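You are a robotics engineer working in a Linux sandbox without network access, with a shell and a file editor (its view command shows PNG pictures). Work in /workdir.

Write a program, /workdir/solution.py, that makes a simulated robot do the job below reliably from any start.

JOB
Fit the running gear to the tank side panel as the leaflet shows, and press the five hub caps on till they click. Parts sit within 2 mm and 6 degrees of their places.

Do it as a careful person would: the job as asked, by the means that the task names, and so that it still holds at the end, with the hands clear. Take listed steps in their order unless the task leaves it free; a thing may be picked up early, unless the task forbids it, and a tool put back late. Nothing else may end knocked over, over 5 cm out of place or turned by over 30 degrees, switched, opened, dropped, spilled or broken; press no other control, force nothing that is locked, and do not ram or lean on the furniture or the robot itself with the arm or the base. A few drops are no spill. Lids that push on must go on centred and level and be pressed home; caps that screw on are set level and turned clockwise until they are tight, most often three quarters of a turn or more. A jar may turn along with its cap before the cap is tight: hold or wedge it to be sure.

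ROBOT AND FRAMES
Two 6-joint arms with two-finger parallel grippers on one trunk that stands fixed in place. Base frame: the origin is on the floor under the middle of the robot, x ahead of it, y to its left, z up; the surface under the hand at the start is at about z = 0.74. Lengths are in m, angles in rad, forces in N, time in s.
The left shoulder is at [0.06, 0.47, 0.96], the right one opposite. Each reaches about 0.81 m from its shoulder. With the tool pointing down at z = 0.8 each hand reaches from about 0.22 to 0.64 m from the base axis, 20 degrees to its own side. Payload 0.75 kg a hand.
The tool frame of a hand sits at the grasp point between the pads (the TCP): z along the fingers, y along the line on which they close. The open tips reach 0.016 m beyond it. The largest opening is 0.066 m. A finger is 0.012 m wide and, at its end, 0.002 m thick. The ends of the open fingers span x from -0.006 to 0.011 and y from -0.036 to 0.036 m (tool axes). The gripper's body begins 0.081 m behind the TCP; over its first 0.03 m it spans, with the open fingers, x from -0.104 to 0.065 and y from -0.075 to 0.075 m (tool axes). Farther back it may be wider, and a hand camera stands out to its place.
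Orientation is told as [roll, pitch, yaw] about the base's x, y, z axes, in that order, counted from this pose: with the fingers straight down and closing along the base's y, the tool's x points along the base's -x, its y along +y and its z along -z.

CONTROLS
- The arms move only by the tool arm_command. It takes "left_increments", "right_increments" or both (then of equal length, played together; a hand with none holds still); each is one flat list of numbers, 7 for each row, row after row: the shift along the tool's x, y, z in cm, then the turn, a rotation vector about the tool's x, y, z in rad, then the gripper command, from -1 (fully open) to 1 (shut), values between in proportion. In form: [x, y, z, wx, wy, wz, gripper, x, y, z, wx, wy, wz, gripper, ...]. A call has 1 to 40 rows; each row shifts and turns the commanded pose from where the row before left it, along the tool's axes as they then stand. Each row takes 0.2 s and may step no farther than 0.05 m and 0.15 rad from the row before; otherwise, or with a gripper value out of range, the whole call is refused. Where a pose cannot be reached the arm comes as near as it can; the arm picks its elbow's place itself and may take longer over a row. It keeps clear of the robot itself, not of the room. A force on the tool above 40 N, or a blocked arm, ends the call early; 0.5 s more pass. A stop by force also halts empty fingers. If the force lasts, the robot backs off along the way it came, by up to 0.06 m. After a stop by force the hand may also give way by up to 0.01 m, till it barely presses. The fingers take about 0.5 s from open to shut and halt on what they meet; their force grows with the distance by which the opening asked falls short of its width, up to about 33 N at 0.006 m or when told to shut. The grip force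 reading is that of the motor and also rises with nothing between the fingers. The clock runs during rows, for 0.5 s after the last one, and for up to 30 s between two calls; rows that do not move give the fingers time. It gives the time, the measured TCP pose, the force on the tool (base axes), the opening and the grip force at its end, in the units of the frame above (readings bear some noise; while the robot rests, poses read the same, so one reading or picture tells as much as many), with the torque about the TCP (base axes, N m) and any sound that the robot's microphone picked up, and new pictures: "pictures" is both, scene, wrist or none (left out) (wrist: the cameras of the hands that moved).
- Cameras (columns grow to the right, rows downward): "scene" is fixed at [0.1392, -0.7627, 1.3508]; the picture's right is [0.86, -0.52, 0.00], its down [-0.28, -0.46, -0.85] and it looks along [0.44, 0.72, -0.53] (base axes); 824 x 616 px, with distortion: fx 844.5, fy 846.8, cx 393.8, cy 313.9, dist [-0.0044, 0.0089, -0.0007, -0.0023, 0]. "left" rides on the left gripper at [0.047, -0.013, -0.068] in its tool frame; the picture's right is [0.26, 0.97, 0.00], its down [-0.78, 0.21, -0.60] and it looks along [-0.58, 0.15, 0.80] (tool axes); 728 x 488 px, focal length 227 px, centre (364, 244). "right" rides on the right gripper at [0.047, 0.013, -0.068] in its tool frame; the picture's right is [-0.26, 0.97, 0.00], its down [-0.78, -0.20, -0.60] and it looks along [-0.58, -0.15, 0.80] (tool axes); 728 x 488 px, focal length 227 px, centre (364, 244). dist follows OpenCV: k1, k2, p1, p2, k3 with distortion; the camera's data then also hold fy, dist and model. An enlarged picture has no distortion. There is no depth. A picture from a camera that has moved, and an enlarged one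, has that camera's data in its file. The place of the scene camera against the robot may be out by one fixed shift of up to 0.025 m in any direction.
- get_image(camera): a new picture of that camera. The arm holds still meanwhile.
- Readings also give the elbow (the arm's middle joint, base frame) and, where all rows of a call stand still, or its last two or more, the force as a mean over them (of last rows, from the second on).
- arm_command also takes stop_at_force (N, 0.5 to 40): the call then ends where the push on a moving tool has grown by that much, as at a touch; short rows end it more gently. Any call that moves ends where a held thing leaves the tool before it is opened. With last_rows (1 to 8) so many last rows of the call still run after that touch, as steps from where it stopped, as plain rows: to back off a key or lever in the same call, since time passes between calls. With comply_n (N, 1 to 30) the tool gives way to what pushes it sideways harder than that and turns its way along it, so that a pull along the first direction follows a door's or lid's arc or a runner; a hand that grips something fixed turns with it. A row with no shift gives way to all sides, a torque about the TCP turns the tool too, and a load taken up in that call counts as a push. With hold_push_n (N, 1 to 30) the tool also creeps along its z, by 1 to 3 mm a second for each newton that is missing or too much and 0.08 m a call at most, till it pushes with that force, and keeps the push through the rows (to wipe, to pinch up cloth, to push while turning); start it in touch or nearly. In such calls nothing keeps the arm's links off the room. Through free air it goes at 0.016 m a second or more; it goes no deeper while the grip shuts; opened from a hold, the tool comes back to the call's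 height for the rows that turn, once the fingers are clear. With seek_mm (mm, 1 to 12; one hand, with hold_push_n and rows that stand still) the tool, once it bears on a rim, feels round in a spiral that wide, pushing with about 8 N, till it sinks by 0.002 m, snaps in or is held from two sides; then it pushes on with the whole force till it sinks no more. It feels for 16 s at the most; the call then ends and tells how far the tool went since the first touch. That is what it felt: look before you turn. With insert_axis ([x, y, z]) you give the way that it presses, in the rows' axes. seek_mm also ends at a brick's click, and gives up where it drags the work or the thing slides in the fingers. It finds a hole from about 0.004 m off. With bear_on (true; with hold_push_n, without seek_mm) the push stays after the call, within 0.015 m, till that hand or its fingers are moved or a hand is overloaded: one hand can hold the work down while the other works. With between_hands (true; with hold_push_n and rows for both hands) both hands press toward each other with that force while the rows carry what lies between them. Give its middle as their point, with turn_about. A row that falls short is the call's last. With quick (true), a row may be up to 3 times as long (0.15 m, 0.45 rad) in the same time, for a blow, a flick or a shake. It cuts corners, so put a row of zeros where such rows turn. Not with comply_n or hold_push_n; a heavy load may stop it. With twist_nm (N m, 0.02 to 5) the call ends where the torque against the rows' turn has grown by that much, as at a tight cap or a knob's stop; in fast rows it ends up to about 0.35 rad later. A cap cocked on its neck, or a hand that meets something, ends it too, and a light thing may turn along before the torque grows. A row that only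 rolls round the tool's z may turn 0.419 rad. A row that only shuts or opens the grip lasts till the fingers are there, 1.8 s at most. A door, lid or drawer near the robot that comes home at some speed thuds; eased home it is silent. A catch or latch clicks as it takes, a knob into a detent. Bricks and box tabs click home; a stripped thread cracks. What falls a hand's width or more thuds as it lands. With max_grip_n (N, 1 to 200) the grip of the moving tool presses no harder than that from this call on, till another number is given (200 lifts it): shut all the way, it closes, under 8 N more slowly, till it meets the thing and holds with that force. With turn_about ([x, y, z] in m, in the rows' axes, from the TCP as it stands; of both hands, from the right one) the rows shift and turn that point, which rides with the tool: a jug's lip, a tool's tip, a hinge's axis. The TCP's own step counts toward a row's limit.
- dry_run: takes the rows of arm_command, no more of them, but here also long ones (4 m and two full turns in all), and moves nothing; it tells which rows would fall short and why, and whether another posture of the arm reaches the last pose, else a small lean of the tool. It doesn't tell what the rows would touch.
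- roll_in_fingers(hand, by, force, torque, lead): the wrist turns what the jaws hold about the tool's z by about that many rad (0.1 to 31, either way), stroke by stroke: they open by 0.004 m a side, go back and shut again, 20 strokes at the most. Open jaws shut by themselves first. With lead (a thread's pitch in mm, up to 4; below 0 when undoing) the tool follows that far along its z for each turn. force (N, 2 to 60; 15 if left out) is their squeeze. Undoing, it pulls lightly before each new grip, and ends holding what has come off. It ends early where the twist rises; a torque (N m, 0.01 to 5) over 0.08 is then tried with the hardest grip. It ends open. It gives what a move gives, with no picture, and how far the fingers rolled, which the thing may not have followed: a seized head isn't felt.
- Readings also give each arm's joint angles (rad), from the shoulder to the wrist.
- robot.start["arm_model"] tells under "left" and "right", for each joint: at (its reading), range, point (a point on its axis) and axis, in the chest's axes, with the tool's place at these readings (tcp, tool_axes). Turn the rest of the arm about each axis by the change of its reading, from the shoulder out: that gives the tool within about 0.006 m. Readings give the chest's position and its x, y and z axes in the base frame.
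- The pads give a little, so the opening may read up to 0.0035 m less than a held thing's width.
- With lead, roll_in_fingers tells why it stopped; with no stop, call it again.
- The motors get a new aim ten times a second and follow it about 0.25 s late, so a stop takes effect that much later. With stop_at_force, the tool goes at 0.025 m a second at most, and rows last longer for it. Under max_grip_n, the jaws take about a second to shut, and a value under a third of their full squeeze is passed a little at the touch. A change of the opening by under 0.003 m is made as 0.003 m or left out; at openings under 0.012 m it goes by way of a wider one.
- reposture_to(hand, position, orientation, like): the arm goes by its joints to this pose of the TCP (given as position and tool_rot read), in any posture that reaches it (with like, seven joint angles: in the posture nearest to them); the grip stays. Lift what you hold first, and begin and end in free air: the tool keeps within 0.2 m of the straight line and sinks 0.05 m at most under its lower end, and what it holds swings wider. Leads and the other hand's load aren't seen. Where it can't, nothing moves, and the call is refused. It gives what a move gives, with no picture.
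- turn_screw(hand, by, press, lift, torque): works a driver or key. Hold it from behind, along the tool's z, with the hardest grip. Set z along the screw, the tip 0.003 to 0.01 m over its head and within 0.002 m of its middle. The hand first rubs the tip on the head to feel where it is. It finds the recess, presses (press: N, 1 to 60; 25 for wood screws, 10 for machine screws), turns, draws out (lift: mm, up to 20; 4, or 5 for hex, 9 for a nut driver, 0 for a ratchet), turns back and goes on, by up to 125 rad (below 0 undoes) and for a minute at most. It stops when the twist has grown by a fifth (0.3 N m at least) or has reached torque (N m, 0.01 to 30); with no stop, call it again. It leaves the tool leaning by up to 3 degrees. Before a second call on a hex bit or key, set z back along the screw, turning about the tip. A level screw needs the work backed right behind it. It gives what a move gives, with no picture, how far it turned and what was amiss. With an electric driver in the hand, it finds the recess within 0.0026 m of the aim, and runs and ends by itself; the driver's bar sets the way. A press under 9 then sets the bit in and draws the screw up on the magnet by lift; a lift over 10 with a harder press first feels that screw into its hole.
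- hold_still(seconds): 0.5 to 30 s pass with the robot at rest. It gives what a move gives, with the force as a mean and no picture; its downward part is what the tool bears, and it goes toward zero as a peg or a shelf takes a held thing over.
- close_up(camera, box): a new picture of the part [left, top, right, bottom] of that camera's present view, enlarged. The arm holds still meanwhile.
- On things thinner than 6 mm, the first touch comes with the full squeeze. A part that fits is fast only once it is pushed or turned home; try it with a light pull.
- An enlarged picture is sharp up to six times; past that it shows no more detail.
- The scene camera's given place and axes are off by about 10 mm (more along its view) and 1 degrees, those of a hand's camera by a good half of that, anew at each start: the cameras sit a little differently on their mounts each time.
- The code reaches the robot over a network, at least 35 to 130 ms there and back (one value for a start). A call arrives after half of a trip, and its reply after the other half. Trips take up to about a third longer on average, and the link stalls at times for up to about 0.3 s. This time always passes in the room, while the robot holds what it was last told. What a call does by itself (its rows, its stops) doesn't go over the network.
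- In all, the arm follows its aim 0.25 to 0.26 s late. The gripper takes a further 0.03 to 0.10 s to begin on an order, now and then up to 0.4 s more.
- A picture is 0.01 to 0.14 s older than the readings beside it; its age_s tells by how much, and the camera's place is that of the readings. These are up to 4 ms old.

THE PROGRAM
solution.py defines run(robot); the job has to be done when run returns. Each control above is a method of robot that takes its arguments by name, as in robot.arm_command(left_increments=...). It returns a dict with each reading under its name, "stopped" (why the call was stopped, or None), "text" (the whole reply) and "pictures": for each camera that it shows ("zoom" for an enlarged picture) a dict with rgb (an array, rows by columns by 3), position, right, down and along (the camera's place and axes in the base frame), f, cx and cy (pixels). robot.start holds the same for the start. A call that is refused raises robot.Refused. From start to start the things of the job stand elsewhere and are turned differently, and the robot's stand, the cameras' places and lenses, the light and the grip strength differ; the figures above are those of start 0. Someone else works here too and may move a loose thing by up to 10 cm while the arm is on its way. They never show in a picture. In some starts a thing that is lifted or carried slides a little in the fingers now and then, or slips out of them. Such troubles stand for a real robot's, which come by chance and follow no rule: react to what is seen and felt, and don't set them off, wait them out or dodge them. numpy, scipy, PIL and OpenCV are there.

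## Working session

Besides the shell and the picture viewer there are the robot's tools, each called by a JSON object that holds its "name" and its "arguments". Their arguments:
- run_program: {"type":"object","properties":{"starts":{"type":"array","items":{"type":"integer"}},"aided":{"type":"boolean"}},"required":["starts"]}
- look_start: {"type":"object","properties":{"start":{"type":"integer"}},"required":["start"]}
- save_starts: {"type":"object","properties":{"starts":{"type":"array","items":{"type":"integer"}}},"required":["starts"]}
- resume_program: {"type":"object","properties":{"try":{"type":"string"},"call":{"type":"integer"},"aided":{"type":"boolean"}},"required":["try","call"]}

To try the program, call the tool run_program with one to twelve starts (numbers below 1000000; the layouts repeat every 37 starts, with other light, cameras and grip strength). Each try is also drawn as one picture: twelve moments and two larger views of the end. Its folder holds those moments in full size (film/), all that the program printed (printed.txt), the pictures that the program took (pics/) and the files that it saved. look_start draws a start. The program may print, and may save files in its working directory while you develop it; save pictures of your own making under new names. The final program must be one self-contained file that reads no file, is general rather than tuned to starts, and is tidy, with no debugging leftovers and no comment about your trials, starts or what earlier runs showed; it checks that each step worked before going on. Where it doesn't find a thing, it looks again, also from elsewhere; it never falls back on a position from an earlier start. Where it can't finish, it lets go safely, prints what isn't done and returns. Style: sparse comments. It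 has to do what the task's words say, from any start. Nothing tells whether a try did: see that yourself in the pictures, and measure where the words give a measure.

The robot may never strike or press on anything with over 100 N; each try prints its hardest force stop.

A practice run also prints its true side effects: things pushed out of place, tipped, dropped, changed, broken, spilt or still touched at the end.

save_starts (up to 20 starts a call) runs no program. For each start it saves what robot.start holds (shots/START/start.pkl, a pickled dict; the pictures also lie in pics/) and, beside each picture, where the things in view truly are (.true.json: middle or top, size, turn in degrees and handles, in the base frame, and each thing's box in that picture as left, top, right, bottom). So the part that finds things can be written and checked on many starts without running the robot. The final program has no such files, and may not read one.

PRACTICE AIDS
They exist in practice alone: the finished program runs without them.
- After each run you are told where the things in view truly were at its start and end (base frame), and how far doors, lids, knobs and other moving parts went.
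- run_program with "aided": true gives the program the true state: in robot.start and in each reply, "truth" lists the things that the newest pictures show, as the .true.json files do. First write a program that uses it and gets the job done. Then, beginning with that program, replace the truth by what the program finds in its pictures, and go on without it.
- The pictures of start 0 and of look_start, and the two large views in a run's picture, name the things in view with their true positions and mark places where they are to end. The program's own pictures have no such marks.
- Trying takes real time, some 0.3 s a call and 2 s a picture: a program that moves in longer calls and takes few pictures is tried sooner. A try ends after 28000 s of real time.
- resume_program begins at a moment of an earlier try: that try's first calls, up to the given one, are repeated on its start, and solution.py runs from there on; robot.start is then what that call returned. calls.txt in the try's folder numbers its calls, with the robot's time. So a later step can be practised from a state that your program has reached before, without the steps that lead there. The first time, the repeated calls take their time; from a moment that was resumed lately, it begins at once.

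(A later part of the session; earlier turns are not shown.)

```bash
cd /workdir/dev; cat src/d_find.py src/e_arm.py
```

```text
# ---------------------------------------------------------------- finding things by their colours

UNSEEN, BLUE, WOOD, GREEN, RED, GREY, DARK, OTHER = range(8)
CELL = 1.5 * MM
CHART = np.stack(np.meshgrid(np.arange(-0.24, 0.33, CELL), np.arange(-0.52, 0.52, CELL), (0.0,), indexing='ij'), -1)[:, :, 0]

# rings on each part's face: inner and outer radius in mm, their colours, the share that is expected to have them
MARKINGS = {
    RUBBER: [(6, 19, [GREEN], 0.9), (22.5, 25.5, [GREY, DARK], 0.7)],
    STEEL: [(6, 23, [GREY], 0.85), (32, 36, [BLUE, WOOD, GREEN], 0.8)],
    DRIVE: [(6, 14, [GREEN], 0.9), (17, 19.5, [GREY], 0.7), (25, 28, [BLUE, WOOD], 0.6)],
    COVER: [(6, 15, [RED], 0.9)],
    IDLER: [(6, 14, [GREEN], 0.95), (18.5, 22, [BLUE, WOOD], 0.6)],
    CAP: [(0, 6, [GREEN], 0.9), (12, 15, [BLUE, WOOD, GREY, DARK], 0.85)],
}
GREEN_WHEELS = RUBBER, DRIVE, IDLER
ON_RIM = Round('any wheel on its rim', 26, 26, [], [(26, 0, 26, 26)])
RIM_MARKINGS = {ON_RIM: [(0, 13, [GREEN, GREY, DARK, RED], 0.9), (33, 37, [BLUE, WOOD], 0.7)]}

# the side panel in its own frame, in mm: the plate's outline and the pins, from the drive end on
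PLATE = np.array([(8, 189), (20.5, 177), (20.5, -177), (8, -189), (-20.5, -150), (-20.5, 165)]) * MM
PINS = [(DRIVE_PIN, 4.5, 168.7), *((AXLE, -19.5, y) for y in (116.4, 62.3, 8.2, -56.2, -112.4)), (IDLER_PIN, 4.5, -168.7)]
# the leaflet's steps: the part, its pin, and the height of its seat
STEPS = [(COVER, 0, 4), (DRIVE, 0, 14), (IDLER, 6, 11), (RUBBER, 1, 9), (RUBBER, 5, 9), (STEEL, 4, 9), (STEEL, 2, 9), (STEEL, 3, 9),
         *((CAP, pin, 31) for pin in range(1, 6))]
SWING_ARM = np.array([(-7, 1), (1, 7), (21, -17), (13, -25)]) * MM
LEAFLET_HALF = 0.21


def colours(view):
    warm, cool, bright = view.hues
    yellowish = cool < -0.51
    rules = [(view.hidden > 0, UNSEEN), (cool < -1.05, OTHER), (warm > 0.85, RED), (cool > -0.17, BLUE),
             (yellowish & (warm < 0.42) & (view.smooth[..., 0] < 215), GREEN), (yellowish & (bright > -0.9), WOOD), (bright < -0.35, DARK)]
    return np.select(*zip(*rules), GREY).astype(np.uint8)


def colours_at(view, labels, points, reach=0.42):
    uv = np.clip(view.pixels(points), -1e4, 1e4).astype(np.float32)
    sight = view.eye - points
    clear = (view.depth(points) > 0.02) & (norm(sight) < np.minimum(reach, 2.2 * sight[..., 2]))
    return cv2.remap(labels, uv, None, cv2.INTER_NEAREST) * clear


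def evidence(views, points, wanted, reach=0.42):
    """Between -1 and 1: whether the views show this colour at the points."""
    seen = np.array([colours_at(view, colours(view), points, reach) for view in views])
    return ((2 * (seen == wanted).sum(0) - (seen != UNSEEN).sum(0)) / ((seen != UNSEEN).sum(0) + 0.3)).astype(np.float32)


def find_board(views):
    """The middle of the board, which is a crossing of major grid lines, or None if that is not plain yet."""
    points = np.stack(np.meshgrid(np.arange(0.005, 1, 0.01), np.arange(-0.895, 0.9, 0.01), (0.0,), indexing='ij'), -1)[:, :, 0]
    squares = evidence(views, points, BLUE, 0.55).reshape(20, 5, 36, 5).mean((1, 3))
    scores = cv2.matchTemplate(squares, np.ones(np.rint(2 * BOARD_HALF / MAJOR).astype(int), np.float32), cv2.TM_CCORR)
    second, best = np.sort(scores.ravel())[-2:]
    corner = np.array(np.unravel_index(scores.argmax(), scores.shape)) * MAJOR - (0, 0.9)
    say('board', corner + BOARD_HALF, best, second)  #D
    return np.r_[corner + BOARD_HALF, 0] if best > 15 and best > second + 1.5 else None


def locate(chart, patches, angles):
    """Lays a pattern of weighted polygons over the chart; gives how well and in what pose it matches best."""
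    best = (-np.inf, None)
    for angle in angles:
        corners = [polygon @ turn(2, angle)[:2, :2].T / CELL for polygon, _ in patches]
        half = np.abs(np.concatenate(corners)).max(0).astype(int) + 1
        pattern = np.zeros(2 * half + 1, np.float32)
        for polygon, (_, weight) in zip(corners, patches):
            cv2.fillPoly(pattern, [np.rint(16 * (polygon + half)[:, ::-1]).astype(np.int32)], weight, shift=4)
        scores = cv2.filter2D(chart, -1, pattern / np.abs(pattern).sum(), borderType=cv2.BORDER_CONSTANT)
        if scores.max() > best[0]:
            best = scores.max(), shifted(turn(2, angle), CHART.reshape(-1, 3)[scores.argmax()]), angle
    return best


def rectangle(x0, x1, y):
    return np.array([(x0, -y), (x1, -y), (x1, y), (x0, y)])


def find_panel(views):
    chart = evidence(views, CHART + 0.004 * UP, GREEN)
    patches = [(rectangle(-0.035, 0.035, 0.2), -1), (PLATE, 1)]
    patches += [(SWING_ARM + np.array([x, y]) * MM, -1) for kind, x, y in PINS if kind is AXLE]
    angle = locate(chart, patches, np.radians(np.arange(0, 360, 3.0)))[2]
    score, frame, _ = locate(chart, patches, angle + np.radians(np.arange(-2, 2.1, 0.25)))
    say('panel', score, frame[:3, 3] * 1e3, np.degrees(_))  #D
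    return frame if score > 0.45 else None


def find_leaflet(views):
    """The middle of the leaflet's foot, with x pointing behind it."""
    chart = evidence(views, CHART - BOARD_THICKNESS * UP, GREY) * (CHART[..., 0] > BOARD_HALF[0] - 0.03).astype(np.float32)
    patches = [(rectangle(-0.015, 0.015, LEAFLET_HALF + 0.025), -1), (rectangle(0, 0.015, LEAFLET_HALF), 1)]
    score, frame, _ = locate(chart, patches, np.radians(np.arange(-30, 30.1, 1.5)))
    say('leaflet', score, frame[:3, 3] * 1e3, np.degrees(_))  #D
    return frame if score > 0.35 else None


def floor_at(point):
    return 0.0 if np.all(np.abs(point[:2]) < BOARD_HALF) else -BOARD_THICKNESS


def spot_parts(view, markings, least):
    """The loose parts that a view seems to show, each with a score; all are taken to be upright."""
    labels, found = colours(view), []
    spread = norm(np.moveaxis(np.mgrid[-25:26, -25:26], 0, -1)) * CELL / MM
    for kind, rings in markings.items():
        face = CHART + (kind.height - 4 * MM) * UP
        chart, score = colours_at(view, labels, face), 1
        for i, (inner, outer, wanted, expected) in enumerate(rings):
            ring = np.float32((spread >= inner) & (spread <= outer))
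            shown, right = (cv2.filter2D(np.float32(mask), -1, ring / ring.sum()) for mask in (chart > 0, np.isin(chart, wanted)))
            share = right / np.maximum(shown, 0.6 if i else 0.9)
            score = score * np.minimum(share / expected, 0.9 + 0.1 * share)
        score = cv2.GaussianBlur(score, (0, 0), 1)
        for at in zip(*np.nonzero((score > least) & (score == ndimage.maximum_filter(score, 15)))):
            sight = face[at] - view.eye
            top = view.eye + sight * (floor_at(face[at]) + kind.height - 1 * MM - view.eye[2]) / sight[2]
            found.append((float(score[at]), Part(kind, np.r_[top[:2], floor_at(top)])))
    kept = []
    for score, part in sorted(found, key=lambda pair: -pair[0] - 8 * pair[1].kind.radius):
        if not any(overlap(part, other, 6 * MM) for _, other in kept):
            kept.append((score, part))
    return kept


def overlap(a, b, margin=0.0):
    return norm((a.middle - b.middle)[:2]) < max(a.kind.radius, b.kind.radius) + margin


def lying(spot, kind, eye, tilts, floor):
    """Ways in which a part may lie, tilted by these angles in degrees, so that it shows where the spot does."""
    sight, parts = spot.foot + spot.kind.height * UP - eye, []
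    for tilt in np.radians(tilts):
        for heading in np.arange(8 if np.sin(tilt) > 0.01 else 1) * np.pi / 4:
            part = Part(kind, np.zeros(3), (turn(2, heading) @ turn(1, tilt))[:3, 2])
            part = part.raised(floor - part.lowest)
            top = part.middle + kind.height / 2 * (part.axis if kind is not CAP and tilt < 1 else UP)
            parts.append(part.moved(pose(p=eye + sight * (top[2] - eye[2]) / sight[2] - top)))
    return parts


def identify(zooms, spot):
    """What truly lies at a spot that the colours have pointed out in the last of the pictures, and how."""
    kinds = GREEN_WHEELS if spot.kind in GREEN_WHEELS else [spot.kind]
    floor = min(floor_at(point) for point in spot.rim() * 1.02)
    fits = []
    for tilts in ((0, 180, 40, 90), (20, 65, 135)) if spot.kind is CAP else ((0,), (18,), (45, 90)):
        for kind in kinds:
            starts = lying(spot, kind, zooms[-1].eye, tilts, spot.foot[2] if tilts == (0,) else floor)
            fits.append(fit(zooms, starts, doubt_of((2.5, 2.5, 4), 0.15), 1 if len(starts) > 1 else 3))
            say('   ', kind.name[:6], tilts, '%.3f %.2f tilt %.0f' % (fits[-1].score, fits[-1].share, np.degrees(fits[-1].part.tilt)))  #D
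        best = max(fits, key=lambda found: found.score)
        if best.share > 0.72:
            break
    return best


def identify_on_rim(zooms, spot, kinds):
    """The wheel of one of these kinds that stands on its rim at a spot."""
    rng, eye, fits = np.random.default_rng(0), zooms[-1].eye, []
    for kind in kinds:
        middle = eye + (spot.top - eye) * (spot.foot[2] + kind.radius - eye[2]) / (spot.top - eye)[2]
        axes = turn(2, rng.uniform(0, 2 * np.pi, 5000))[:, :3, 0]
        feet = middle + rng.standard_normal((5000, 3)) * (5 * MM, 5 * MM, 0) - axes * kind.height / 2
        likely = np.argsort(-edge_score(zooms, kind, feet, axes, 1.2 * MM))[:6]
        fits.append(fit(zooms, [Part(kind, feet[i], axes[i]) for i in likely], doubt_of((2, 2, 1), 0.1), 1))
        say('   ', kind.name[:6], 'on rim %.3f %.2f' % fits[-1][1:], fits[-1].part.middle * 1e3, fits[-1].part.axis)  #D
    return max(fits, key=lambda found: found.score)


def at_rest(part):
    """Sets a part exactly upright if it is nearly so and has level ground under it.

    A wheel's two faces are alike; of one that stands on its rim, the face toward the arms counts as the top.
    """
    floor = floor_at(part.middle)
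    if part.kind not in (CAP, COVER) and part.axis @ (-1, 0.5 * np.sign(part.middle[1]), 3) < 0:
        part = Part(part.kind, part.top, -part.axis)
    if part.tilt < (0.3 if part.kind is CAP else 0.08) and abs(part.foot[2] - floor) < 2.5 * MM:
        return Part(part.kind, np.r_[part.middle[:2], floor])
    return part


# ---------------------------------------------------------------- arms

class Arm:
    """One arm with its camera. It learns its own errors from every picture that the grid has fixed."""
    PLAY = np.array([1.5, 0, 0, 0, 1.0, 0]) * 1e-3
    DRAG = np.array([0, 30, 25, 0, 0, 0]) * 1e-3
    STILL = np.array([0.5, 1.0, 2.0, 2.0, 2.0, 2.0]) * 1e-3
    # base shift, joint offsets, joint sag, camera shift, camera turn
    DOUBT = np.r_[0.3, 0.3, 0.002, [0.03] * 6, [0.02] * 6, 0.005, 0.005, 0.008, [0.008] * 3]
    NOISE = np.repeat([0.8 * MM, 0.003], 3)

    def __init__(self, robot, name):
        start = robot.start
        self.robot, self.name = robot, name
        self.chain = Chain(start['arm_model'][name], np.array(start['chest position']))
        self.side = np.sign(self.chain.shoulder[1])
        self.sounds = ''
        self.note(start)
        picture = start['pictures'][name]
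        camera = pose(orthonormal([picture['right'], picture['down'], picture['along']]), picture['position'])
        self.mount = self.nominal = np.linalg.inv(self.chain.tool(self.reading)) @ camera
        self.expected = np.r_[0, 0, -TABLE_HEIGHT - BOARD_THICKNESS, np.zeros(18)]
        self.errors, self.spread = self.expected.copy(), np.diag(self.DOUBT ** 2)
        self.fixes, self.failures = [], []
        self.command, self.goal = self.reading.copy(), self.reading.copy()
        self.way, self.bias, self.residual, self.trust = np.zeros(6), np.zeros(6), np.zeros(6), 0.0
        self.opening, self.held = OPENING, None
        self.synced = False

    def note(self, reply):
        self.reply = reply
        self.sounds += str(reply.get('heard', ''))
        self.reading = self.chain.from_readings(reply[self.name + '_joint angles'])
        self.width = reply[self.name + '_width']

    def predict(self, q, errors=None):
        e = self.errors if errors is None else errors
        return pose(p=e[:3]) @ self.chain.tool(q + e[3:9] + e[9:15] * self.chain.load(q))

    def solve(self, T):
        e = self.errors
        bare = self.chain.solve(pose(p=-e[:3]) @ T) - e[3:9]
        return bare - e[9:15] * self.chain.load(bare - e[9:15] * self.chain.load(bare))

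    def mounting(self, errors):
        return self.nominal @ pose(expm(errors[18:]), errors[15:18])

    def sensitivity(self, q):
        cameras = [self.predict(q, e) @ self.mounting(e) for e in self.errors + np.r_[np.zeros((1, 21)), 1e-5 * np.eye(21)]]
        return cameras[0], np.stack([difference(cameras[0], T) / 1e-5 for T in cameras[1:]], -1)

    def calibrate(self):
        q, cameras = (np.array(column) for column in zip(*self.fixes))
        for _ in range(2):
            T, J = self.sensitivity(q)
            error = difference(T, cameras) / self.NOISE
            weight = 1 / (1 + norm(error) / 8)
            J = (J / self.NOISE[:, None] * weight[:, None, None]).reshape(-1, 21)
            self.spread = np.linalg.inv(J.T @ J + np.diag(self.DOUBT ** -2))
            self.errors = self.errors + self.spread @ (J.T @ (error * weight[:, None]).ravel()
                                                       + (self.expected - self.errors) / self.DOUBT ** 2)
        self.mount = self.mounting(self.errors)

    def move_origin(self, by):
        self.errors[:3] -= by
        self.expected[:3] -= by
        self.fixes = [(q, shifted(camera, -by)) for q, camera in self.fixes]

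    @property
    def clicked(self):
        """Whether a cap has been heard to snap on, and not to pop off again."""
        return self.sounds.rfind('snap') > self.sounds.rfind('pop')

    @property
    def joints(self):
        return self.reading + self.residual

    @property
    def tool(self):
        return self.predict(self.joints)

    @property
    def shoulder(self):
        return self.chain.shoulder + self.errors[:3]

    @property
    def load(self):
        """The held part, in the tool's frame."""
        return self.held.moved(self.mount)

    def outward(self, place, lean=0.0, azimuth=0.0):
        """A tool pose that faces away from the shoulder. The place is in the robot's frame, as for the left arm."""
        place = np.multiply(place, (1, self.side, 1))
        x, y, _ = place - self.chain.shoulder
        return shifted(leaning(np.arctan2(y, x) + azimuth * self.side, lean), place + self.errors[:3])

    def mask(self, view):
        if not self.held:
            tool = view.T @ np.linalg.inv(self.mount)
            for side in (1, -1):
                hide(view, apply(tool, finger_points(self.width, side, np.linspace(-0.081, TIP, 20))), 2.5 * MM)
        return view

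    def look(self, free=True):
        """Takes a picture and learns from it where the hand is. A hand that bears on something teaches nothing."""
        picture = self.robot.get_image(camera=self.name)['pictures'][self.name]
        expected, J = self.sensitivity(self.reading)
        doubt = min(4 * MM + 3 * np.sqrt(np.trace(J[:3] @ self.spread @ J[:3].T)), 0.05)
        if norm(difference(expected, self.tool @ self.mount)[:3]) > doubt:
            self.residual = np.zeros(6)
        view = View(picture, self.tool @ self.mount)
        guess = view.T  #D
        localise(view, doubt)
        LOG.append(('doubt', doubt, expected))  #D
        LOG.append(('look', self.name, self.reading.copy(), guess, view.T, view.fixed, self.width, self.robot.count))  #D
        if view.fixed:
            if free and all(np.abs(q - self.reading).max() > 0.1 for q, _ in self.fixes):
                self.fixes.append((self.reading, view.T))
                self.calibrate()
            self.residual = self.solve(view.T @ np.linalg.inv(self.mount)) - self.reading
        return self.mask(view)

    def close_up(self, view, point, radius):
        """An enlarged picture round a point, taken from where the view was taken."""
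        half = np.clip(radius * view.f / view.depth(point) / view.size[1], 1 / 12, 1 / 2) * view.size
        corner = np.clip(view.pixels(point) - half, 0, view.size - 2 * half)
        box = [int(v) for v in np.r_[corner, corner + 2 * half]]
        zoom = View(self.robot.close_up(camera=self.name, box=box)['pictures']['zoom'], view.T, view.white)
        zoom.fixed = view.fixed
        LOG.append(('zoom', self.name, view.T, view.fixed, self.width, self.robot.count))  #D
        return self.mask(zoom)

    def sync(self):
        """Tells the motors a pose outright, so that the steps that follow start from a known one."""
        T = self.chain.tool(self.reading)
        orientation = Rotation.from_matrix(T[:3, :3] @ np.diag([-1.0, 1, -1])).as_euler('xyz')
        command = self.reading
        try:
            self.note(self.robot.reposture_to(hand=self.name, position=T[:3, 3].tolist(), orientation=orientation.tolist(),
                                              like=list(self.reply[self.name + '_joint angles'])))
        except self.robot.Refused:
            return
        LOG.append(('sync', self.name, command, self.reading.copy(), self.reply['text']))  #D
        self.restart(command, True)

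    def restart(self, command, synced):
        self.command, self.goal, self.synced = command, self.joints, synced
        self.way, self.bias, self.trust = np.zeros(6), np.zeros(6), 0.0

    def send(self, commands, stride=0.04, rest=1, **options):
        """Plays joint commands as rows; tells whether all of them ran."""
        poses = [self.chain.tool(self.command)]
        for a, b in zip([self.command] + commands, commands):
            probe = self.chain.tool(np.linspace(a, b, 9))
            steps = difference(probe[:-1], probe[1:])
            count = 8 * max(norm(steps[:, :3]).max() / stride, norm(steps[:, 3:]).max() / 0.12, np.abs(b - a).max() / 1.6)
            poses += list(self.chain.tool(np.linspace(a, b, int(count) + 2)[1:]))
        poses += poses[-1:] * rest
        grip = float(np.clip(1 - 2 * self.opening / OPENING, -1, 1))
        steps = np.linalg.inv(poses[:-1]) @ np.array(poses[1:])
        rows = np.c_[100 * steps[:, :3, 3], logm(steps[:, :3, :3]), np.full(len(steps), grip)]
        for first in range(0, len(rows), 40):
            self.note(self.robot.arm_command(**{self.name + '_increments': rows[first:first + 40].ravel().tolist()}, **options))
            if self.reply.get('heard'): say('  heard', self.reply['heard'], '#', self.robot.count)  #D
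            if self.reply['stopped'] or 'out of reach' in self.reply['text']:
                say('STOPPED', self.name, self.reply['stopped'], [l for l in self.reply['text'].split('\n') if 'out of reach' in l], '#', self.robot.count)  #D
                self.restart(self.reading, False)
                return False
        self.command = ([self.command] + commands)[-1]
        return True

    def follow(self, path, trust=1.0, **options):
        """Moves through joint targets. Each command leads its joint by the play, so that the joint does not trail.

        The trust tells how much of the error that is left afterwards is made up for in the next move.
        """
        error = self.trust * (self.joints - self.goal)
        self.bias, self.goal, self.trust = np.clip(self.bias - error, -0.04, 0.04), self.goal + error, trust
        commands = []
        for q in path:
            moving = np.abs(q - self.goal) > self.STILL
            way = np.where(moving, np.sign(q - self.goal), self.way)
            if np.abs(q - self.goal).max() > 0.02 and np.any(way != self.way):
                commands.append(self.goal + self.lead(self.goal, way))
            self.goal, self.way = q, way
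            commands.append(q + self.lead(q, way))
        was = self.reading  #D
        done = self.send(commands, **options)
        LOG.append(('move', self.name, was, self.command.copy(), self.way.copy(), self.reading.copy(), self.goal.copy(), self.chain.load(self.goal), done))  #D
        return done

    def line(self, goal, trust=0.5, **options):
        start = self.predict(self.goal)
        step = difference(start, goal)
        shares = np.linspace(0, 1, int(norm(step[:3]) / 0.02) + 2)[1:, None]
        return self.follow(list(self.solve(pose(expm(shares * step[3:]) @ start[:3, :3], start[:3, 3] + shares * step[:3]))),
                           trust, **options)

    def grip(self, opening, **options):
        self.opening = min(opening, OPENING)
        self.send([], rest=3, **options)

    def lead(self, q, way):
        load = self.chain.load(q)
        return self.bias + way * self.PLAY + np.where(way * load < 0, way * self.DRAG * np.abs(load), 0)
```

```bash
cd /workdir/dev; cat src/f_bench.py src/g_hands.py
```

```text
# ---------------------------------------------------------------- the bench, and planning on it

PITCH_STEP = np.radians(4.5)
PITCHES = np.arange(80) * PITCH_STEP
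LEANS = np.arange(-12, 13) * PITCH_STEP
AZIMUTHS = np.radians(np.arange(0, 360, 10.0))
STANCES = leaning(AZIMUTHS[:, None], LEANS)
LEAFLET_SLOPE = np.radians(20)
TRUNK_EDGE = np.array([0.09, 0, -0.12])  # the slab that the arms stand on, from a shoulder
HOVER = 0.05
CARRY_HEIGHT = 0.058
# how far the shoulder is raised and the elbow folded halfway through a move
ARCHES = (0, 0), (0.03, 0.01), (0.06, 0.03), (0.12, 0.04), (0.15, 0.15), (0.3, 0.25), (0.3, 0.4), (0.5, 0.6)


def strain(q, stretch=0.38, leeway=0.0):
    """How awkward a posture is; infinite where the arm cannot be trusted to hold it."""
    waist, lift, elbow, roll, pitch, spin = np.moveaxis(np.abs(q), -1, 0)
    able = (elbow > stretch) & (lift < 1.4 + leeway) & (pitch > 0.3 - 4 * leeway)
    able &= np.max([elbow - 2.5, waist - 1.6, roll - 1.9, pitch - 2.05, spin - 2.9], 0) < 4 * leeway
    cost = 0.3 * roll + 0.35 * spin + np.maximum([2.5 * (0.8 - elbow), 2.5 * (0.6 - pitch), pitch - 1.7, 20 * (lift - 1.33)], 0).sum(0)
    return np.where(able, cost, np.inf)


def grasps(part, shallow=0.0, ahead=0.0, twist=0.0, plumb=False):
    """Tool poses that would grip a part, by azimuth and lean, and the way up from them.

    They are reckoned from the part's face or side, or else from the plumb line.
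    """
    kind = part.kind
    if plumb:
        up, frame, depth = UP, turn(2, np.arctan2(part.axis[1], part.axis[0]))[:3, :3], 4.5 * MM
    elif abs(part.axis[2]) < 0.64:
        up = unit(UP - part.axis * part.axis[2])
        frame, depth = np.c_[part.axis, np.cross(up, part.axis), up], 5.5 * MM
    else:
        up = part.axis * np.sign(part.axis[2])
        frame, depth = swing(UP, up), kind.height / 2 - (3.5 if kind.height > 0.015 else 2.3) * MM
    tips = np.c_[np.interp(LEANS, (-0.5, 0, 0.5), (-2, 3, 6)) * MM, 0 * LEANS, TIP + 0 * LEANS]
    tips += ahead * np.sin(LEANS)[:, None] * np.c_[np.cos(LEANS), 0 * LEANS, -np.sin(LEANS)]
    return pose(frame, part.middle - (depth - shallow) * up) @ turn(2, twist) @ STANCES @ pose(p=-tips), up


def pitch_of(axis):
    """How far the fingers lean against a part's axis, which is given in the tool's frame."""
    return np.arctan2(-axis[..., 0], -axis[..., 2])


def pitch_index(pitch):
    return np.rint(pitch / PITCH_STEP).astype(int) % len(PITCHES)


def opening_for(kind, slack=0.013):
    return min(2 * kind.radius + slack, OPENING)


class Bench:
    """What is known to stand on the table."""

    def __init__(self):
        self.leaflet = self.panel = None
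        self.boxes = [(np.eye(4), np.r_[BOARD_HALF + 0.06, 0.045])]
        self.pins, self.seats, self.loose, self.mounted, self.taken = [], [], [], [], []

    def place_panel(self, frame):
        pins = [Part(kind, apply(frame, np.array([x, y, 0]) * MM)) for kind, x, y in PINS]
        seats = [Part(kind, pins[pin].foot + height * MM * UP) for kind, pin, height in STEPS]
        for known, new in zip(self.pins + self.seats, pins + seats):
            known.foot = new.foot
        self.panel, self.pins, self.seats = frame, self.pins or pins, self.seats or seats
        self.boxes = [(frame, np.array([0.034, 0.203, 0.005])), (frame @ pose(p=(-0.012, 0, 0)), np.array([0.016, 0.135, 0.009]))]

    def pin_under(self, seat):
        return min(self.pins, key=lambda pin: norm((pin.foot - seat.foot)[:2]))

    def landmarks(self):
        """The pins, or the wheels that hide them."""
        return [max([pin] + [part for part in self.mounted if overlap(part, pin)], key=lambda part: part.kind.radius) for pin in self.pins]

    def mask_before(self, view, part):
        """Blanks out what stands between the camera and a part."""
        sight = norm((part.middle - view.eye)[:2])
        for thing in self.pins + self.loose + self.mounted:
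            if not overlap(thing, part) and norm((thing.middle - view.eye)[:2]) < sight and thing.rim()[:, 2].max() > part.lowest + MM:
                hide(view, thing.rim(), 0.5 * MM)
        return view

    def mask_known(self, view, plate):
        """Blanks out what is known not to be a loose part."""
        frame, half = self.leaflet
        card = [(x, y, z) for x, z in ((0, -BOARD_THICKNESS), (0.095, 0.26)) for y in np.linspace(-half, half, 40)]
        hide(view, apply(frame, np.array(card)), MM)
        if plate:
            hide(view, apply(self.panel, np.array([(x, y, z) for x, y in PLATE for z in (0, 0.006)])), 0.5 * MM)
        for thing in self.pins + self.mounted:
            hide(view, thing.rim(), 0.5 * MM)

    def from_things(self, points, skip):
        least, most = points.min(0) - 0.06, points.max(0) + 0.06
        gaps = [outside(*(np.abs(apply(np.linalg.inv(frame), points)) - half).T) for frame, half in self.boxes]
        gaps += [thing.distance(points) for thing in self.pins + self.loose + self.mounted
                 if thing is not skip and np.all((thing.middle > least) & (thing.middle < most))]
        return np.min(gaps, 0)

    def distance(self, points, skip=None):
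        x, y, z = np.moveaxis(points, -1, 0)
        gap = np.minimum(z + BOARD_THICKNESS, outside(np.abs(x) - BOARD_HALF[0], np.abs(y) - BOARD_HALF[1], z))
        if self.leaflet:
            frame, half = self.leaflet
            behind, along, _ = np.moveaxis(apply(np.linalg.inv(frame), points), -1, 0)
            face = (z + BOARD_THICKNESS) * np.sin(LEAFLET_SLOPE) - behind * np.cos(LEAFLET_SLOPE)
            gap = np.minimum(gap, outside(face - 4 * MM, z - 0.27, np.abs(along) - half))
        low = z < 0.08
        if low.any():
            gap[low] = np.minimum(gap[low], self.from_things(points[low], skip))
        return gap

    def room(self, arm, tools, opening, skip=None, laden=False):
        points, need = hand_points(opening, arm.mount[:3, 3])
        if laden:
            points = np.r_[points, arm.load.rim(), [arm.load.foot]]
            need = np.pad(need, (0, len(points) - len(need)))
        points = apply(tools, points)
        ahead, _, above = np.moveaxis(points - arm.shoulder - TRUNK_EDGE, -1, 0)
        return (np.minimum(self.distance(points, skip), outside(ahead, above) - 0.028) - need).min(-1)

    def rate(self, arm, tools, opening, skip=None, up=UP, extra=0.0):
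        """Cost of each tool pose, which the hand is to reach in a straight line."""
        cost = extra + np.zeros(tools.shape[:-2])
        able = np.isfinite(cost)
        cost[able] += np.maximum(strain(arm.solve(tools[able])), strain(arm.solve(shifted(tools[able], HOVER * up)), 0.3))
        able = np.isfinite(cost)
        if able.any():
            room = np.minimum(*(self.room(arm, shifted(tools[able], height * up), opening, skip) for height in (0, 0.012)))
            cost[able] += np.where(room < -3 * MM, np.inf, 2.5 * np.exp(-np.maximum(room, -3 * MM) / (1.5 * MM)))
        for failed in arm.failures:
            turned = 3 - (tools[..., :3, :3] * failed[:3, :3]).sum((-1, -2))
            cost += 4 * np.exp(-(norm(tools[..., :2, 3] - failed[:2, 3]) / 0.04) ** 2 - turned / 0.4 ** 2)
        return cost + 0.8 * angle_between(tools[..., :3, 2], -UP) ** 2

    def route(self, arm, goal):
        """Joint targets that lead to the goal: raised at either end, and arched, as far as is needed to stay clear."""
        def room(q):
            return np.minimum(self.room(arm, arm.predict(q), arm.width, laden=bool(arm.held)), 0.02)

        hops = np.array([arm.goal, goal])[:, None] - np.outer((0, 0.02, 0.04, 0.07), np.eye(6)[1])
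        first, last = hops[(0, 1), room(hops).argmax(1) * (np.abs(goal - arm.goal).max() > 0.1)]
        t = np.linspace(0, 1, 25)[:, None]
        arches = np.array([(0, -lift, fold, 0, 0, 0) for lift, fold in ARCHES])[:, None]
        paths = first + t * (last - first) + np.sin(np.pi * t) * arches
        rooms = room(paths)
        say('  route', (first - arm.goal)[1], (last - goal)[1], rooms[0, (0, -1)] * 1e3, rooms.min(1) * 1e3) if rooms.min(1).max() < 0.012 else 0  #D
        return [*paths[np.minimum(rooms.min(1), rooms[0, (0, -1)].min() - 2 * MM).argmax(), ::2], goal]

    def poke(self, arms, part, opening, skip):
        """The arm and tool pose that bring the lower edge of the fingertips on top of a part."""
        edges = np.c_[np.interp(LEANS, (-0.05, 0.05), FINGER[0, 1:3]), 0 * LEANS, TIP + 0 * LEANS]
        tools = (shifted(STANCES, part.top) @ pose(p=-edges)).reshape(-1, 4, 4)
        costs = np.array([self.rate(arm, tools, opening, skip) for arm in arms])
        arm, tool = np.unravel_index(costs.argmin(), costs.shape)
        return (arms[arm], tools[tool]) if np.isfinite(costs.min()) else (None, None)

    def vantage(self, arms, point, distance, unlike=()):
        """The arm and tool pose that show a point just above the gap between the fingers, unlike in earlier views."""
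        choices = []
        for arm in arms:
            camera = arm.mount[:3, 3]
            sight = camera + distance * unit(np.array([0.012, 0, TIP]) - camera)
            tools = shifted(STANCES, point).reshape(-1, 4, 4) @ pose(p=-sight)
            slant = tools[:, :3, :3] @ unit(camera - sight)
            cost = strain(arm.solve(tools)) + np.interp(angle_between(slant, UP), (0, 0.9, 1.6), (0, 1.8, 20))
            for view in unlike:
                cost += 8 * np.maximum(0.55 - angle_between(slant, unit(view.eye - point)), 0)
            able = np.isfinite(cost)
            if able.any():
                cost[able] += np.where(self.room(arm, tools[able], OPENING) < 0.008, np.inf, 0)
            choices.append((cost.min(), arm, tools[cost.argmin()]))
        cost, arm, tool = min(choices, key=lambda choice: choice[0])
        return (arm, tool) if np.isfinite(cost) else (None, None)


Grasp = collections.namedtuple('Grasp', 'cost arm tool up opening')


class Plan:
    """What it costs to get a part to its seat, for each hand and each pitch at which it may hold the part.

    A part that cannot go there at once is set down on the mat (upright, on its side or upside down) and taken anew.
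    """
    RELAY = 2.5
    # penalty, share of the part's height by which the grip is shallower, reach beyond its middle, slack in the opening
    VARIANTS = (0, 0, 0, 0.016), (1.5, 0, 0.005, 0.009), (1.5, 0.2, 0, 0.016), (3, 0.2, 0.005, 0.009)

    def __init__(self, bench, arms, part, seat):
        self.bench, self.arms, self.part, self.seat, self.spots = bench, arms, part, seat, None
        self.slides = (0,) if part.kind is CAP else (0, 0.005, 0.01)
        self.direct = {arm: np.full(len(PITCHES), np.inf) for arm in arms}
        for arm in arms:
            self.direct[arm][pitch_index(LEANS)] = self.mounting(arm, grasps(seat)[0]).min((0, 1))
        self.onward, self.indirect, self.crosswise = dict(self.direct), {}, dict.fromkeys(arms, np.inf)

    def mounting(self, arm, tools):
        """Cost of bringing the part home in these tool poses, by how far it is left to slide down its pin."""
        return np.array([1.5 * self.bench.rate(arm, shifted(tools, slide * UP), opening_for(self.part.kind), self.part) + 200 * slide
                         for slide in self.slides])

    def add_relays(self):
        if self.spots is not None:
            return
        kind = self.part.kind
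        spots = np.array(list(itertools.product(np.arange(-0.105, 0.12, 0.05), np.arange(-0.33, 0.34, 0.06), (0,))))
        free = self.bench.from_things(spots + 0.005 * UP, self.part) - kind.radius
        for place in self.bench.taken:
            free = np.minimum(free, norm((spots - place)[:, :2]) - 0.05)
        self.spots, crowding = spots[free > 0.015], np.exp(-free[free > 0.015] / 0.03)
        self.table = {arm: np.array([self.bench.rate(arm, grasps(Part(kind, spot))[0], opening_for(kind), self.part) + cost
                                     for spot, cost in zip(self.spots, crowding)]) for arm in self.arms}
        axes = np.c_[-np.sin(PITCHES), 0 * PITCHES, -np.cos(PITCHES)]
        for _ in range(4):
            upright, ahead, inverted, behind = np.min([[(self.table[arm] + self.onward[arm][pitch_index(LEANS + k * np.pi / 2)]).min(2).T
                                                        for k in range(4)] for arm in self.arms], 0)
            lying = np.minimum(ahead, np.roll(behind, len(AZIMUTHS) // 2, 0))
            self.resting = self.RELAY + np.array(np.broadcast_arrays(upright.min(0), lying, inverted.min(0)))
            for arm in self.arms:
                self.indirect[arm] = np.array([self.setting_down(arm, axis).min() for axis in axes])
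                self.onward[arm] = np.minimum(self.direct[arm], self.indirect[arm])
                self.crosswise[arm] = self.setting_down(arm, np.array([0, 1.0, 0])).min()

    def insist_on_relay(self):
        self.add_relays()
        self.onward = self.indirect

    def setting_down(self, arm, axis):
        """Cost by spot and stance for a part held with this axis, which may still have to fall into its rest."""
        x, y, z = np.moveaxis(STANCES[..., :3, :3] @ axis, -1, 0)
        tilt = np.arccos(np.clip(z, -1, 1))
        rest, heading = np.rint(tilt / (np.pi / 2)).astype(int), np.rint(np.arctan2(y, x) / AZIMUTHS[1]).astype(int)
        fall = (tilt - rest * np.pi / 2) / np.radians(np.where((rest == 0) & (self.part.kind is CAP), 32, 13))
        later = np.moveaxis(self.resting[rest, heading], -1, 0)
        return self.table[arm] + np.minimum(later, 100) + 3 * fall ** 2 + 100 * (np.abs(fall) > 1)

    def grasp(self):
        kind, best = self.part.kind, Grasp(np.inf, None, None, None, None)
        ways = (False, True) if kind is CAP and 0.3 < abs(self.part.axis[2]) < 0.95 else (False,)
        for twist, plumb, (penalty, shallow, ahead, slack) in itertools.product((0, 0.06, -0.06), ways, self.VARIANTS):
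            if twist and best.cost < 9:
                break
            tools, up = grasps(self.part, shallow * kind.height, ahead, twist, plumb)
            tools = tools.reshape(-1, 4, 4)
            axis = self.part.axis @ tools[:, :3, :3]
            skew = np.abs(axis[:, 1])
            for arm in self.arms:
                onward = np.where(skew < 0.2, self.onward[arm][pitch_index(pitch_of(axis))], self.crosswise[arm] + 2)
                onward += 8 * skew * np.sqrt(np.maximum(1 - skew ** 2, 0)) + penalty
                opening = opening_for(kind, slack + (3 * MM if abs(self.part.axis[2]) < 0.64 and slack < 0.01 else 0))
                cost = self.bench.rate(arm, tools, opening, self.part, up, np.where(onward < best.cost - 1, onward, np.inf))
                if cost.min() < best.cost:
                    best = Grasp(cost.min(), arm, tools[cost.argmin()], up, opening)
        if self.spots is None and not best.cost < min(cost.min() for cost in self.direct.values()) + self.RELAY + 4:
            self.add_relays()
            return self.grasp()
        return best

    def mount(self, arm):
        """The cost of mounting the held part at once, the tool pose that seats it, and how far it is left to slide."""
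        load = arm.load
        tools = pose(p=self.seat.foot) @ turn(2, np.radians(np.arange(0, 360, 5.0))) @ pose(swing(load.axis, UP)) @ pose(p=-load.foot)
        cost = self.mounting(arm, tools)
        slide, azimuth = np.unravel_index(cost.argmin(), cost.shape)
        return cost.min() if abs(load.axis[1]) < 0.2 else np.inf, tools[azimuth], self.slides[slide]

    def relay(self, arm):
        """The cost of going by way of the mat, and the tool pose that sets the held part down there."""
        self.add_relays()
        cost = self.setting_down(arm, arm.load.axis)
        spot, azimuth, lean = np.unravel_index(cost.argmin(), cost.shape)
        stance = STANCES[azimuth, lean]
        part = arm.load.moved(stance)
        tips = apply(stance, finger_points(arm.width, 1, np.array([TIP])))[:, 2].min()
        return cost.min(), shifted(stance, self.spots[spot] - np.r_[part.middle[:2], min(part.lowest, tips - 0.5 * MM)])


# ---------------------------------------------------------------- handling parts

# N; the wheels are brittle, while a cap has to be held firmly enough to be pressed on
WHEEL_GRIP, CAP_GRIP = 15, 200
PATIENCE = 5000
PATIENCE = 2000  #D


class Hands:
    """Both arms; one works while the other waits aside."""
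    # joint stiffness, N m per rad
    STIFFNESS = np.array([43.0, 260, 300, 20, 80, 10])
    CREEP = 3 * MM

    def __init__(self, robot, bench):
        self.bench = bench
        self.arms = [Arm(robot, name) for name in ('left', 'right')]
        self.parked = set()
        self.deadline = robot.start['time_s'] + PATIENCE

    def park(self, arm):
        if arm not in self.parked:
            self.move(arm, arm.outward((0.26, 0.4, 1.02)))
            self.parked.add(arm)

    def move(self, arm, tool):
        self.parked.discard(arm)
        for _ in range(3):
            if not arm.synced or not arm.held and np.abs(arm.bias).max() > 0.028:
                self.rise(arm)
                arm.sync()
            if arm.follow(self.bench.route(arm, arm.solve(tool)), trust=0.3):
                return
            self.check_grip(arm)
        self.fail(arm, tool, 'the arm cannot get there')

    def fail(self, arm, tool, why):
        arm.failures.append(tool)
        raise Setback(why)

    def travel(self, arm, tool):
        if arm.reply['time_s'] > self.deadline:
            raise Defeat('it has taken too long')
        for other in self.arms:
            if other is not arm:
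                self.park(other)
        self.move(arm, tool)

    def step(self, arm, tool, trust=0.5, **options):
        if not np.isfinite(strain(arm.solve(tool), 0.25, 0.015)):
            self.fail(arm, tool, 'the pose is out of reach')
        if not arm.line(tool, trust, **options):
            self.check_grip(arm)
            self.fail(arm, tool, 'the hand was stopped')

    def rise(self, arm, up=UP):
        """Draws the hand straight back till it and its load are above all that is on the bench."""
        tool = arm.predict(arm.goal)
        lowest = min(arm.load.moved(tool).lowest if arm.held else 1, apply(tool, TIP * UP)[2])
        if up[2] < 0.99:
            tool, lowest = shifted(tool, 0.015 * up), lowest + 0.015 * up[2]
            arm.line(tool)
        if lowest < CARRY_HEIGHT - 5 * MM:
            arm.line(shifted(tool, (CARRY_HEIGHT - lowest) * UP), trust=0.3)

    def look_at(self, point, distance, unlike=()):
        arm, tool = self.bench.vantage(self.arms, point, distance, unlike)
        if arm is None:
            return None, None
        self.travel(arm, tool)
        return arm, arm.look()

    def measure(self, arm, view, part, doubt, rises=(0,)):
        """Fits a part anew in a close-up; gives None if too little of it is in sight."""
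        zoom = arm.close_up(view, part.middle + rises[-1] / 2 * UP, part.kind.radius + 0.012 + rises[-1] / 3)
        self.bench.mask_before(zoom, part)
        weight, facing = (traced(zoom, part.kind, part.foot[None], part.axis[None])[2],
                          part.kind.outline(part.foot[None], part.axis[None], zoom.eye)[2])
        if weight.sum() < 0.45 * (part.kind.weights * facing).sum():
            return None
        found = fit([zoom], [part.raised(rise) for rise in rises], doubt)
        LOG.append(('load', arm.name, part.kind.name, found.part.foot, found.part.axis, found.share, arm.robot.count))  #D
        return found

    def check_grip(self, arm):
        if arm.held and 'crash' in arm.sounds:
            arm.held = None
            arm.grip(OPENING)
            raise Defeat('a part has broken')
        if arm.held and arm.width < 0.6 * min(2 * arm.held.kind.radius, arm.held.kind.height):
            arm.held = None
            raise Setback('the part has left the fingers', arm.tool[:3, 3])

    def check_load(self, arm, free=True):
        """Looks where the held part is now, in the hand and over the bench."""
        self.check_grip(arm)
        view, load = arm.look(free), arm.load
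        zoom = arm.close_up(view, apply(view.T, arm.held.middle), load.kind.radius + 0.012)
        zoom.T = arm.mount
        found = fit([zoom], [load], doubt_of((1, 0.5, 1), (0.03, 0.02)), 0)
        sure = found.share > 0.5
        if found.share < 0.6:
            say('  kept %.3f %.2f' % found[1:])  #D
            starts = [load.moved(pose(p=load.middle) @ turn(1, angle) @ pose(p=-load.middle)) for angle in (0, -0.3, 0.3)]
            slid = fit([zoom], starts, doubt_of((3, 0.6, 3), (0.2, 0.03 if abs(load.axis[1]) < 0.2 else 0.3)), 3)
            if slid.share > found.share + 0.1 and (slid.share > 0.5 or free and slid.score > found.score + 0.05):
                found, sure = slid, True
        if sure:
            arm.held = found.part.moved(np.linalg.inv(arm.mount))
        part = arm.held.moved(view.T)
        say('  load', arm.load.middle * 1e3, np.degrees([pitch_of(arm.load.axis), arm.load.axis[1]]), 'share %.2f' % found.share, '' if view.fixed else 'UNFIXED', 'w %.1f' % (arm.width * 1e3), 'at', part.foot * 1e3, 'tilt %.1f' % np.degrees(part.tilt), '#', arm.robot.count)  #D
        LOG.append(('load', arm.name, part.kind.name, part.foot, part.axis, found.share, arm.robot.count))  #D
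        return part

    def pick(self, part, grasp):
        """Closes in on a part in steps, looking at each, and lifts it."""
        arm, tool, up = grasp.arm, grasp.tool, grasp.up
        say('pick', part.kind.name, part.middle * 1e3, part.axis, arm.name, 'cost %.1f' % grasp.cost, 'pitch %.0f' % np.degrees(pitch_of(part.axis @ tool[:3, :3])), 'skew %.2f' % (part.axis @ tool[:3, 1]), arm.solve(tool), '#', arm.robot.count)  #D
        self.bench.loose.remove(part)
        try:
            arm.opening = grasp.opening
            self.travel(arm, shifted(tool, 0.02 * up + 0.035 * UP))
            for height in (0.02, 0.008, 0):
                found = self.measure(arm, arm.look(), part, doubt_of(2, 0.1 if part.tilt else 0.02))
                if found: say('  seen', (found.part.middle - part.middle) * 1e3, 'share %.2f' % found.share, 'tool off', difference(tool, arm.tool)[:3] * 1e3, '#', arm.robot.count)  #D
                if found and found.share < (0.45 if height == 0.02 else 0.35):
                    raise Setback('the part is no longer there')
                if found and found.share > 0.5:
                    shift = (found.part.middle - part.middle) * (1, 1, 0)
                    tool, part = shifted(tool, shift), part.moved(pose(p=shift))
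                self.step(arm, shifted(tool, height * up))
            for _ in range(4):
                arm.look()
                off = difference(tool, arm.tool)[:3]
                say('  grip', off * 1e3)  #D
                if abs(off @ up) < 1.5 * MM and norm(off) < 2.5 * MM:
                    break
                if norm(off) > 5 * MM:
                    self.fail(arm, tool, 'something is in the way of the fingers')
                self.step(arm, tool)
        except Setback as setback:
            raise Setback(setback, part.middle)
        arm.trust = 0.0
        held = part.moved(np.linalg.inv(arm.tool))
        arm.grip(0, max_grip_n=CAP_GRIP if part.kind is CAP else WHEEL_GRIP)
        axis = held.axis if abs(held.axis[1]) > 0.5 else unit(held.axis * (1, 0, 1))
        arm.held = Part(part.kind, held.middle * (1, 0, 1) - axis * part.kind.height / 2, axis).moved(np.linalg.inv(arm.mount))
        self.check_grip(arm)
        self.rise(arm, up)
        self.check_load(arm)

    def release(self, arm):
        part = arm.held.moved(arm.tool @ arm.mount)
        arm.held = None
        arm.grip(opening_for(part.kind))
        self.rise(arm)
        return part

    def set_down(self, arm, tool):
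        say('set down', arm.name, arm.load.moved(tool).middle * 1e3, arm.load.moved(tool).axis, arm.solve(tool), '#', arm.robot.count)  #D
        self.travel(arm, shifted(tool, CARRY_HEIGHT * UP))
        for height in (0.012, 0.003, 0):
            self.check_load(arm)
            tips = apply(tool, finger_points(arm.width, 1, np.array([TIP])))[:, 2].min()
            goal = shifted(tool, (height - min(arm.load.moved(tool).lowest, tips)) * UP)
            if height == 0 and arm.tool[2, 3] > goal[2, 3] + 9 * MM:
                self.bench.taken.append(goal[:3, 3])
                raise Setback('something lies where the part was to be set down')
            self.step(arm, goal, 0.5 * (height > 0), stride=4 * self.CREEP)
        return self.release(arm)

    def aim(self, arm, tool, foot):
        """The tool pose, near the given one, that holds the load upright with its foot at a point."""
        R = swing(tool[:3, :3] @ arm.load.axis, UP) @ tool[:3, :3]
        return pose(R, foot - R @ arm.load.foot)

    def line_up(self, arm, tool, top):
        """Brings the held part down step by step till it hangs just over the top of a pin."""
        planned = arm.load
        self.travel(arm, self.aim(arm, tool, top + 0.022 * UP))
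        for count, height in enumerate((10, 5, 2.5, 1.5) + (9, 5, 2.5, 1.5) * 3):
            part = self.check_load(arm)
            if norm(arm.load.middle - planned.middle) > 3 * MM or angle_between(arm.load.axis, planned.axis) > 0.12:
                raise Setback('the part has slid in the fingers')
            off = part.foot - top
            say('  over', off * 1e3)  #D
            if off[2] < 6 * MM and norm(off[:2]) < (0.8 + 0.04 * count) * MM and part.tilt < 0.025:
                return
            self.step(arm, self.aim(arm, tool, top + height * MM * UP))
        raise Setback('the part does not come to rest over its pin')

    def thread(self, arm, tool, top, throat):
        """Lowers the held part through the throat of its pin, nudging it to the middle where it catches; gives how deep it got."""
        goal = top - (throat + 2.4 * MM) * UP
        for _ in range(5):
            self.step(arm, self.aim(arm, tool, goal), 0, stride=self.CREEP)
            off = self.check_load(arm, False).foot - top
            say('  in', off * 1e3)  #D
            if off[2] < -throat or norm(off[:2]) > 3.5 * MM:
                break
            goal = goal - np.r_[0.9 * off[:2], MM]
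        return -off[2] if norm(off[:2]) < 3.5 * MM else 0

    def mount(self, arm, tool, seat, slide):
        """Threads the held part on its pin and lets go of it there; a cap is pressed first. Tells whether it clicked.

        A part that is on its pin is never lifted again, for the light panel would come along.
        """
        pin = self.bench.pin_under(seat)
        mouth, throat = np.array((2.3, 3.7) if seat.kind is CAP else (4, 8.3) if pin.kind is AXLE else (2.4, 4.3)) * MM
        # on contact the arm gives way outward
        top = pin.top + 0.3 * MM * unit((arm.shoulder - pin.top) * (1, 1, 0))
        self.line_up(arm, tool, top)
        arm.sounds = ''
        depth = self.thread(arm, tool, top, throat)
        if depth < mouth:
            raise Snag('the part does not go on its pin')
        if seat.kind is CAP:
            self.press(arm, arm.load.foot, (14, 19))
        elif depth > throat:
            self.step(arm, self.aim(arm, tool, seat.foot + slide * UP), 0, stride=1.5 * self.CREEP)
        self.release(arm)
        return arm.clicked

    def press(self, arm, point, forces):
        """Lets the motors press through a point of the hand, harder each time till something clicks.

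        The axles stand at the panel's very edge, so the push slants toward its middle lest it tip.
        """
        way = 0.2 * self.bench.panel[:3, 0] - UP
        push = arm.chain.torques(arm.reading, apply(arm.chain.tool(arm.reading), point), way) / self.STIFFNESS
        say('  unlead', (arm.goal + arm.lead(arm.goal, np.sign(push)) - arm.command) * 1e3, (arm.goal + arm.bias - arm.reading) * 1e3, push * 1e3)  #D
        arm.way = np.sign(push)
        rest = arm.goal + arm.lead(arm.goal, arm.way)
        for force in forces:
            say('  press', force, '#', arm.robot.count)  #D
            if not arm.send([rest + force * push] * 3 + [rest + 4 * push], stride=1.5 * self.CREEP) or arm.clicked:
                break

    def push_home(self, part, seat):
        """Presses a part down its pin with the fingertips: a cap on its dome, a wheel on both sides of the pin.

        Tells whether it clicked.
        """
        opening, forces = (0.0, (14, 20, 26)) if part.kind is CAP else (0.02, (6,))
        arm, tool = self.bench.poke(self.arms, part, opening, seat)
        say('push home', part.kind.name, (part.foot - seat.foot) * 1e3, arm and arm.solve(tool))  #D
        if arm is None:
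            return False
        arm.opening = opening
        self.travel(arm, shifted(tool, 0.025 * UP))
        for height, trust in (0.01, 0.5), (0.004, 0.5), (0.002, 0.5), (-0.001, 0):
            arm.look()
            say('  poke', difference(tool, arm.tool)[:3] * 1e3, '#', arm.robot.count)  #D
            self.step(arm, shifted(tool, height * UP), trust, stride=self.CREEP)
        arm.sounds = ''
        self.press(arm, apply(np.linalg.inv(tool), part.top), forces)
        self.rise(arm)
        arm.grip(0.04)
        return arm.clicked
```

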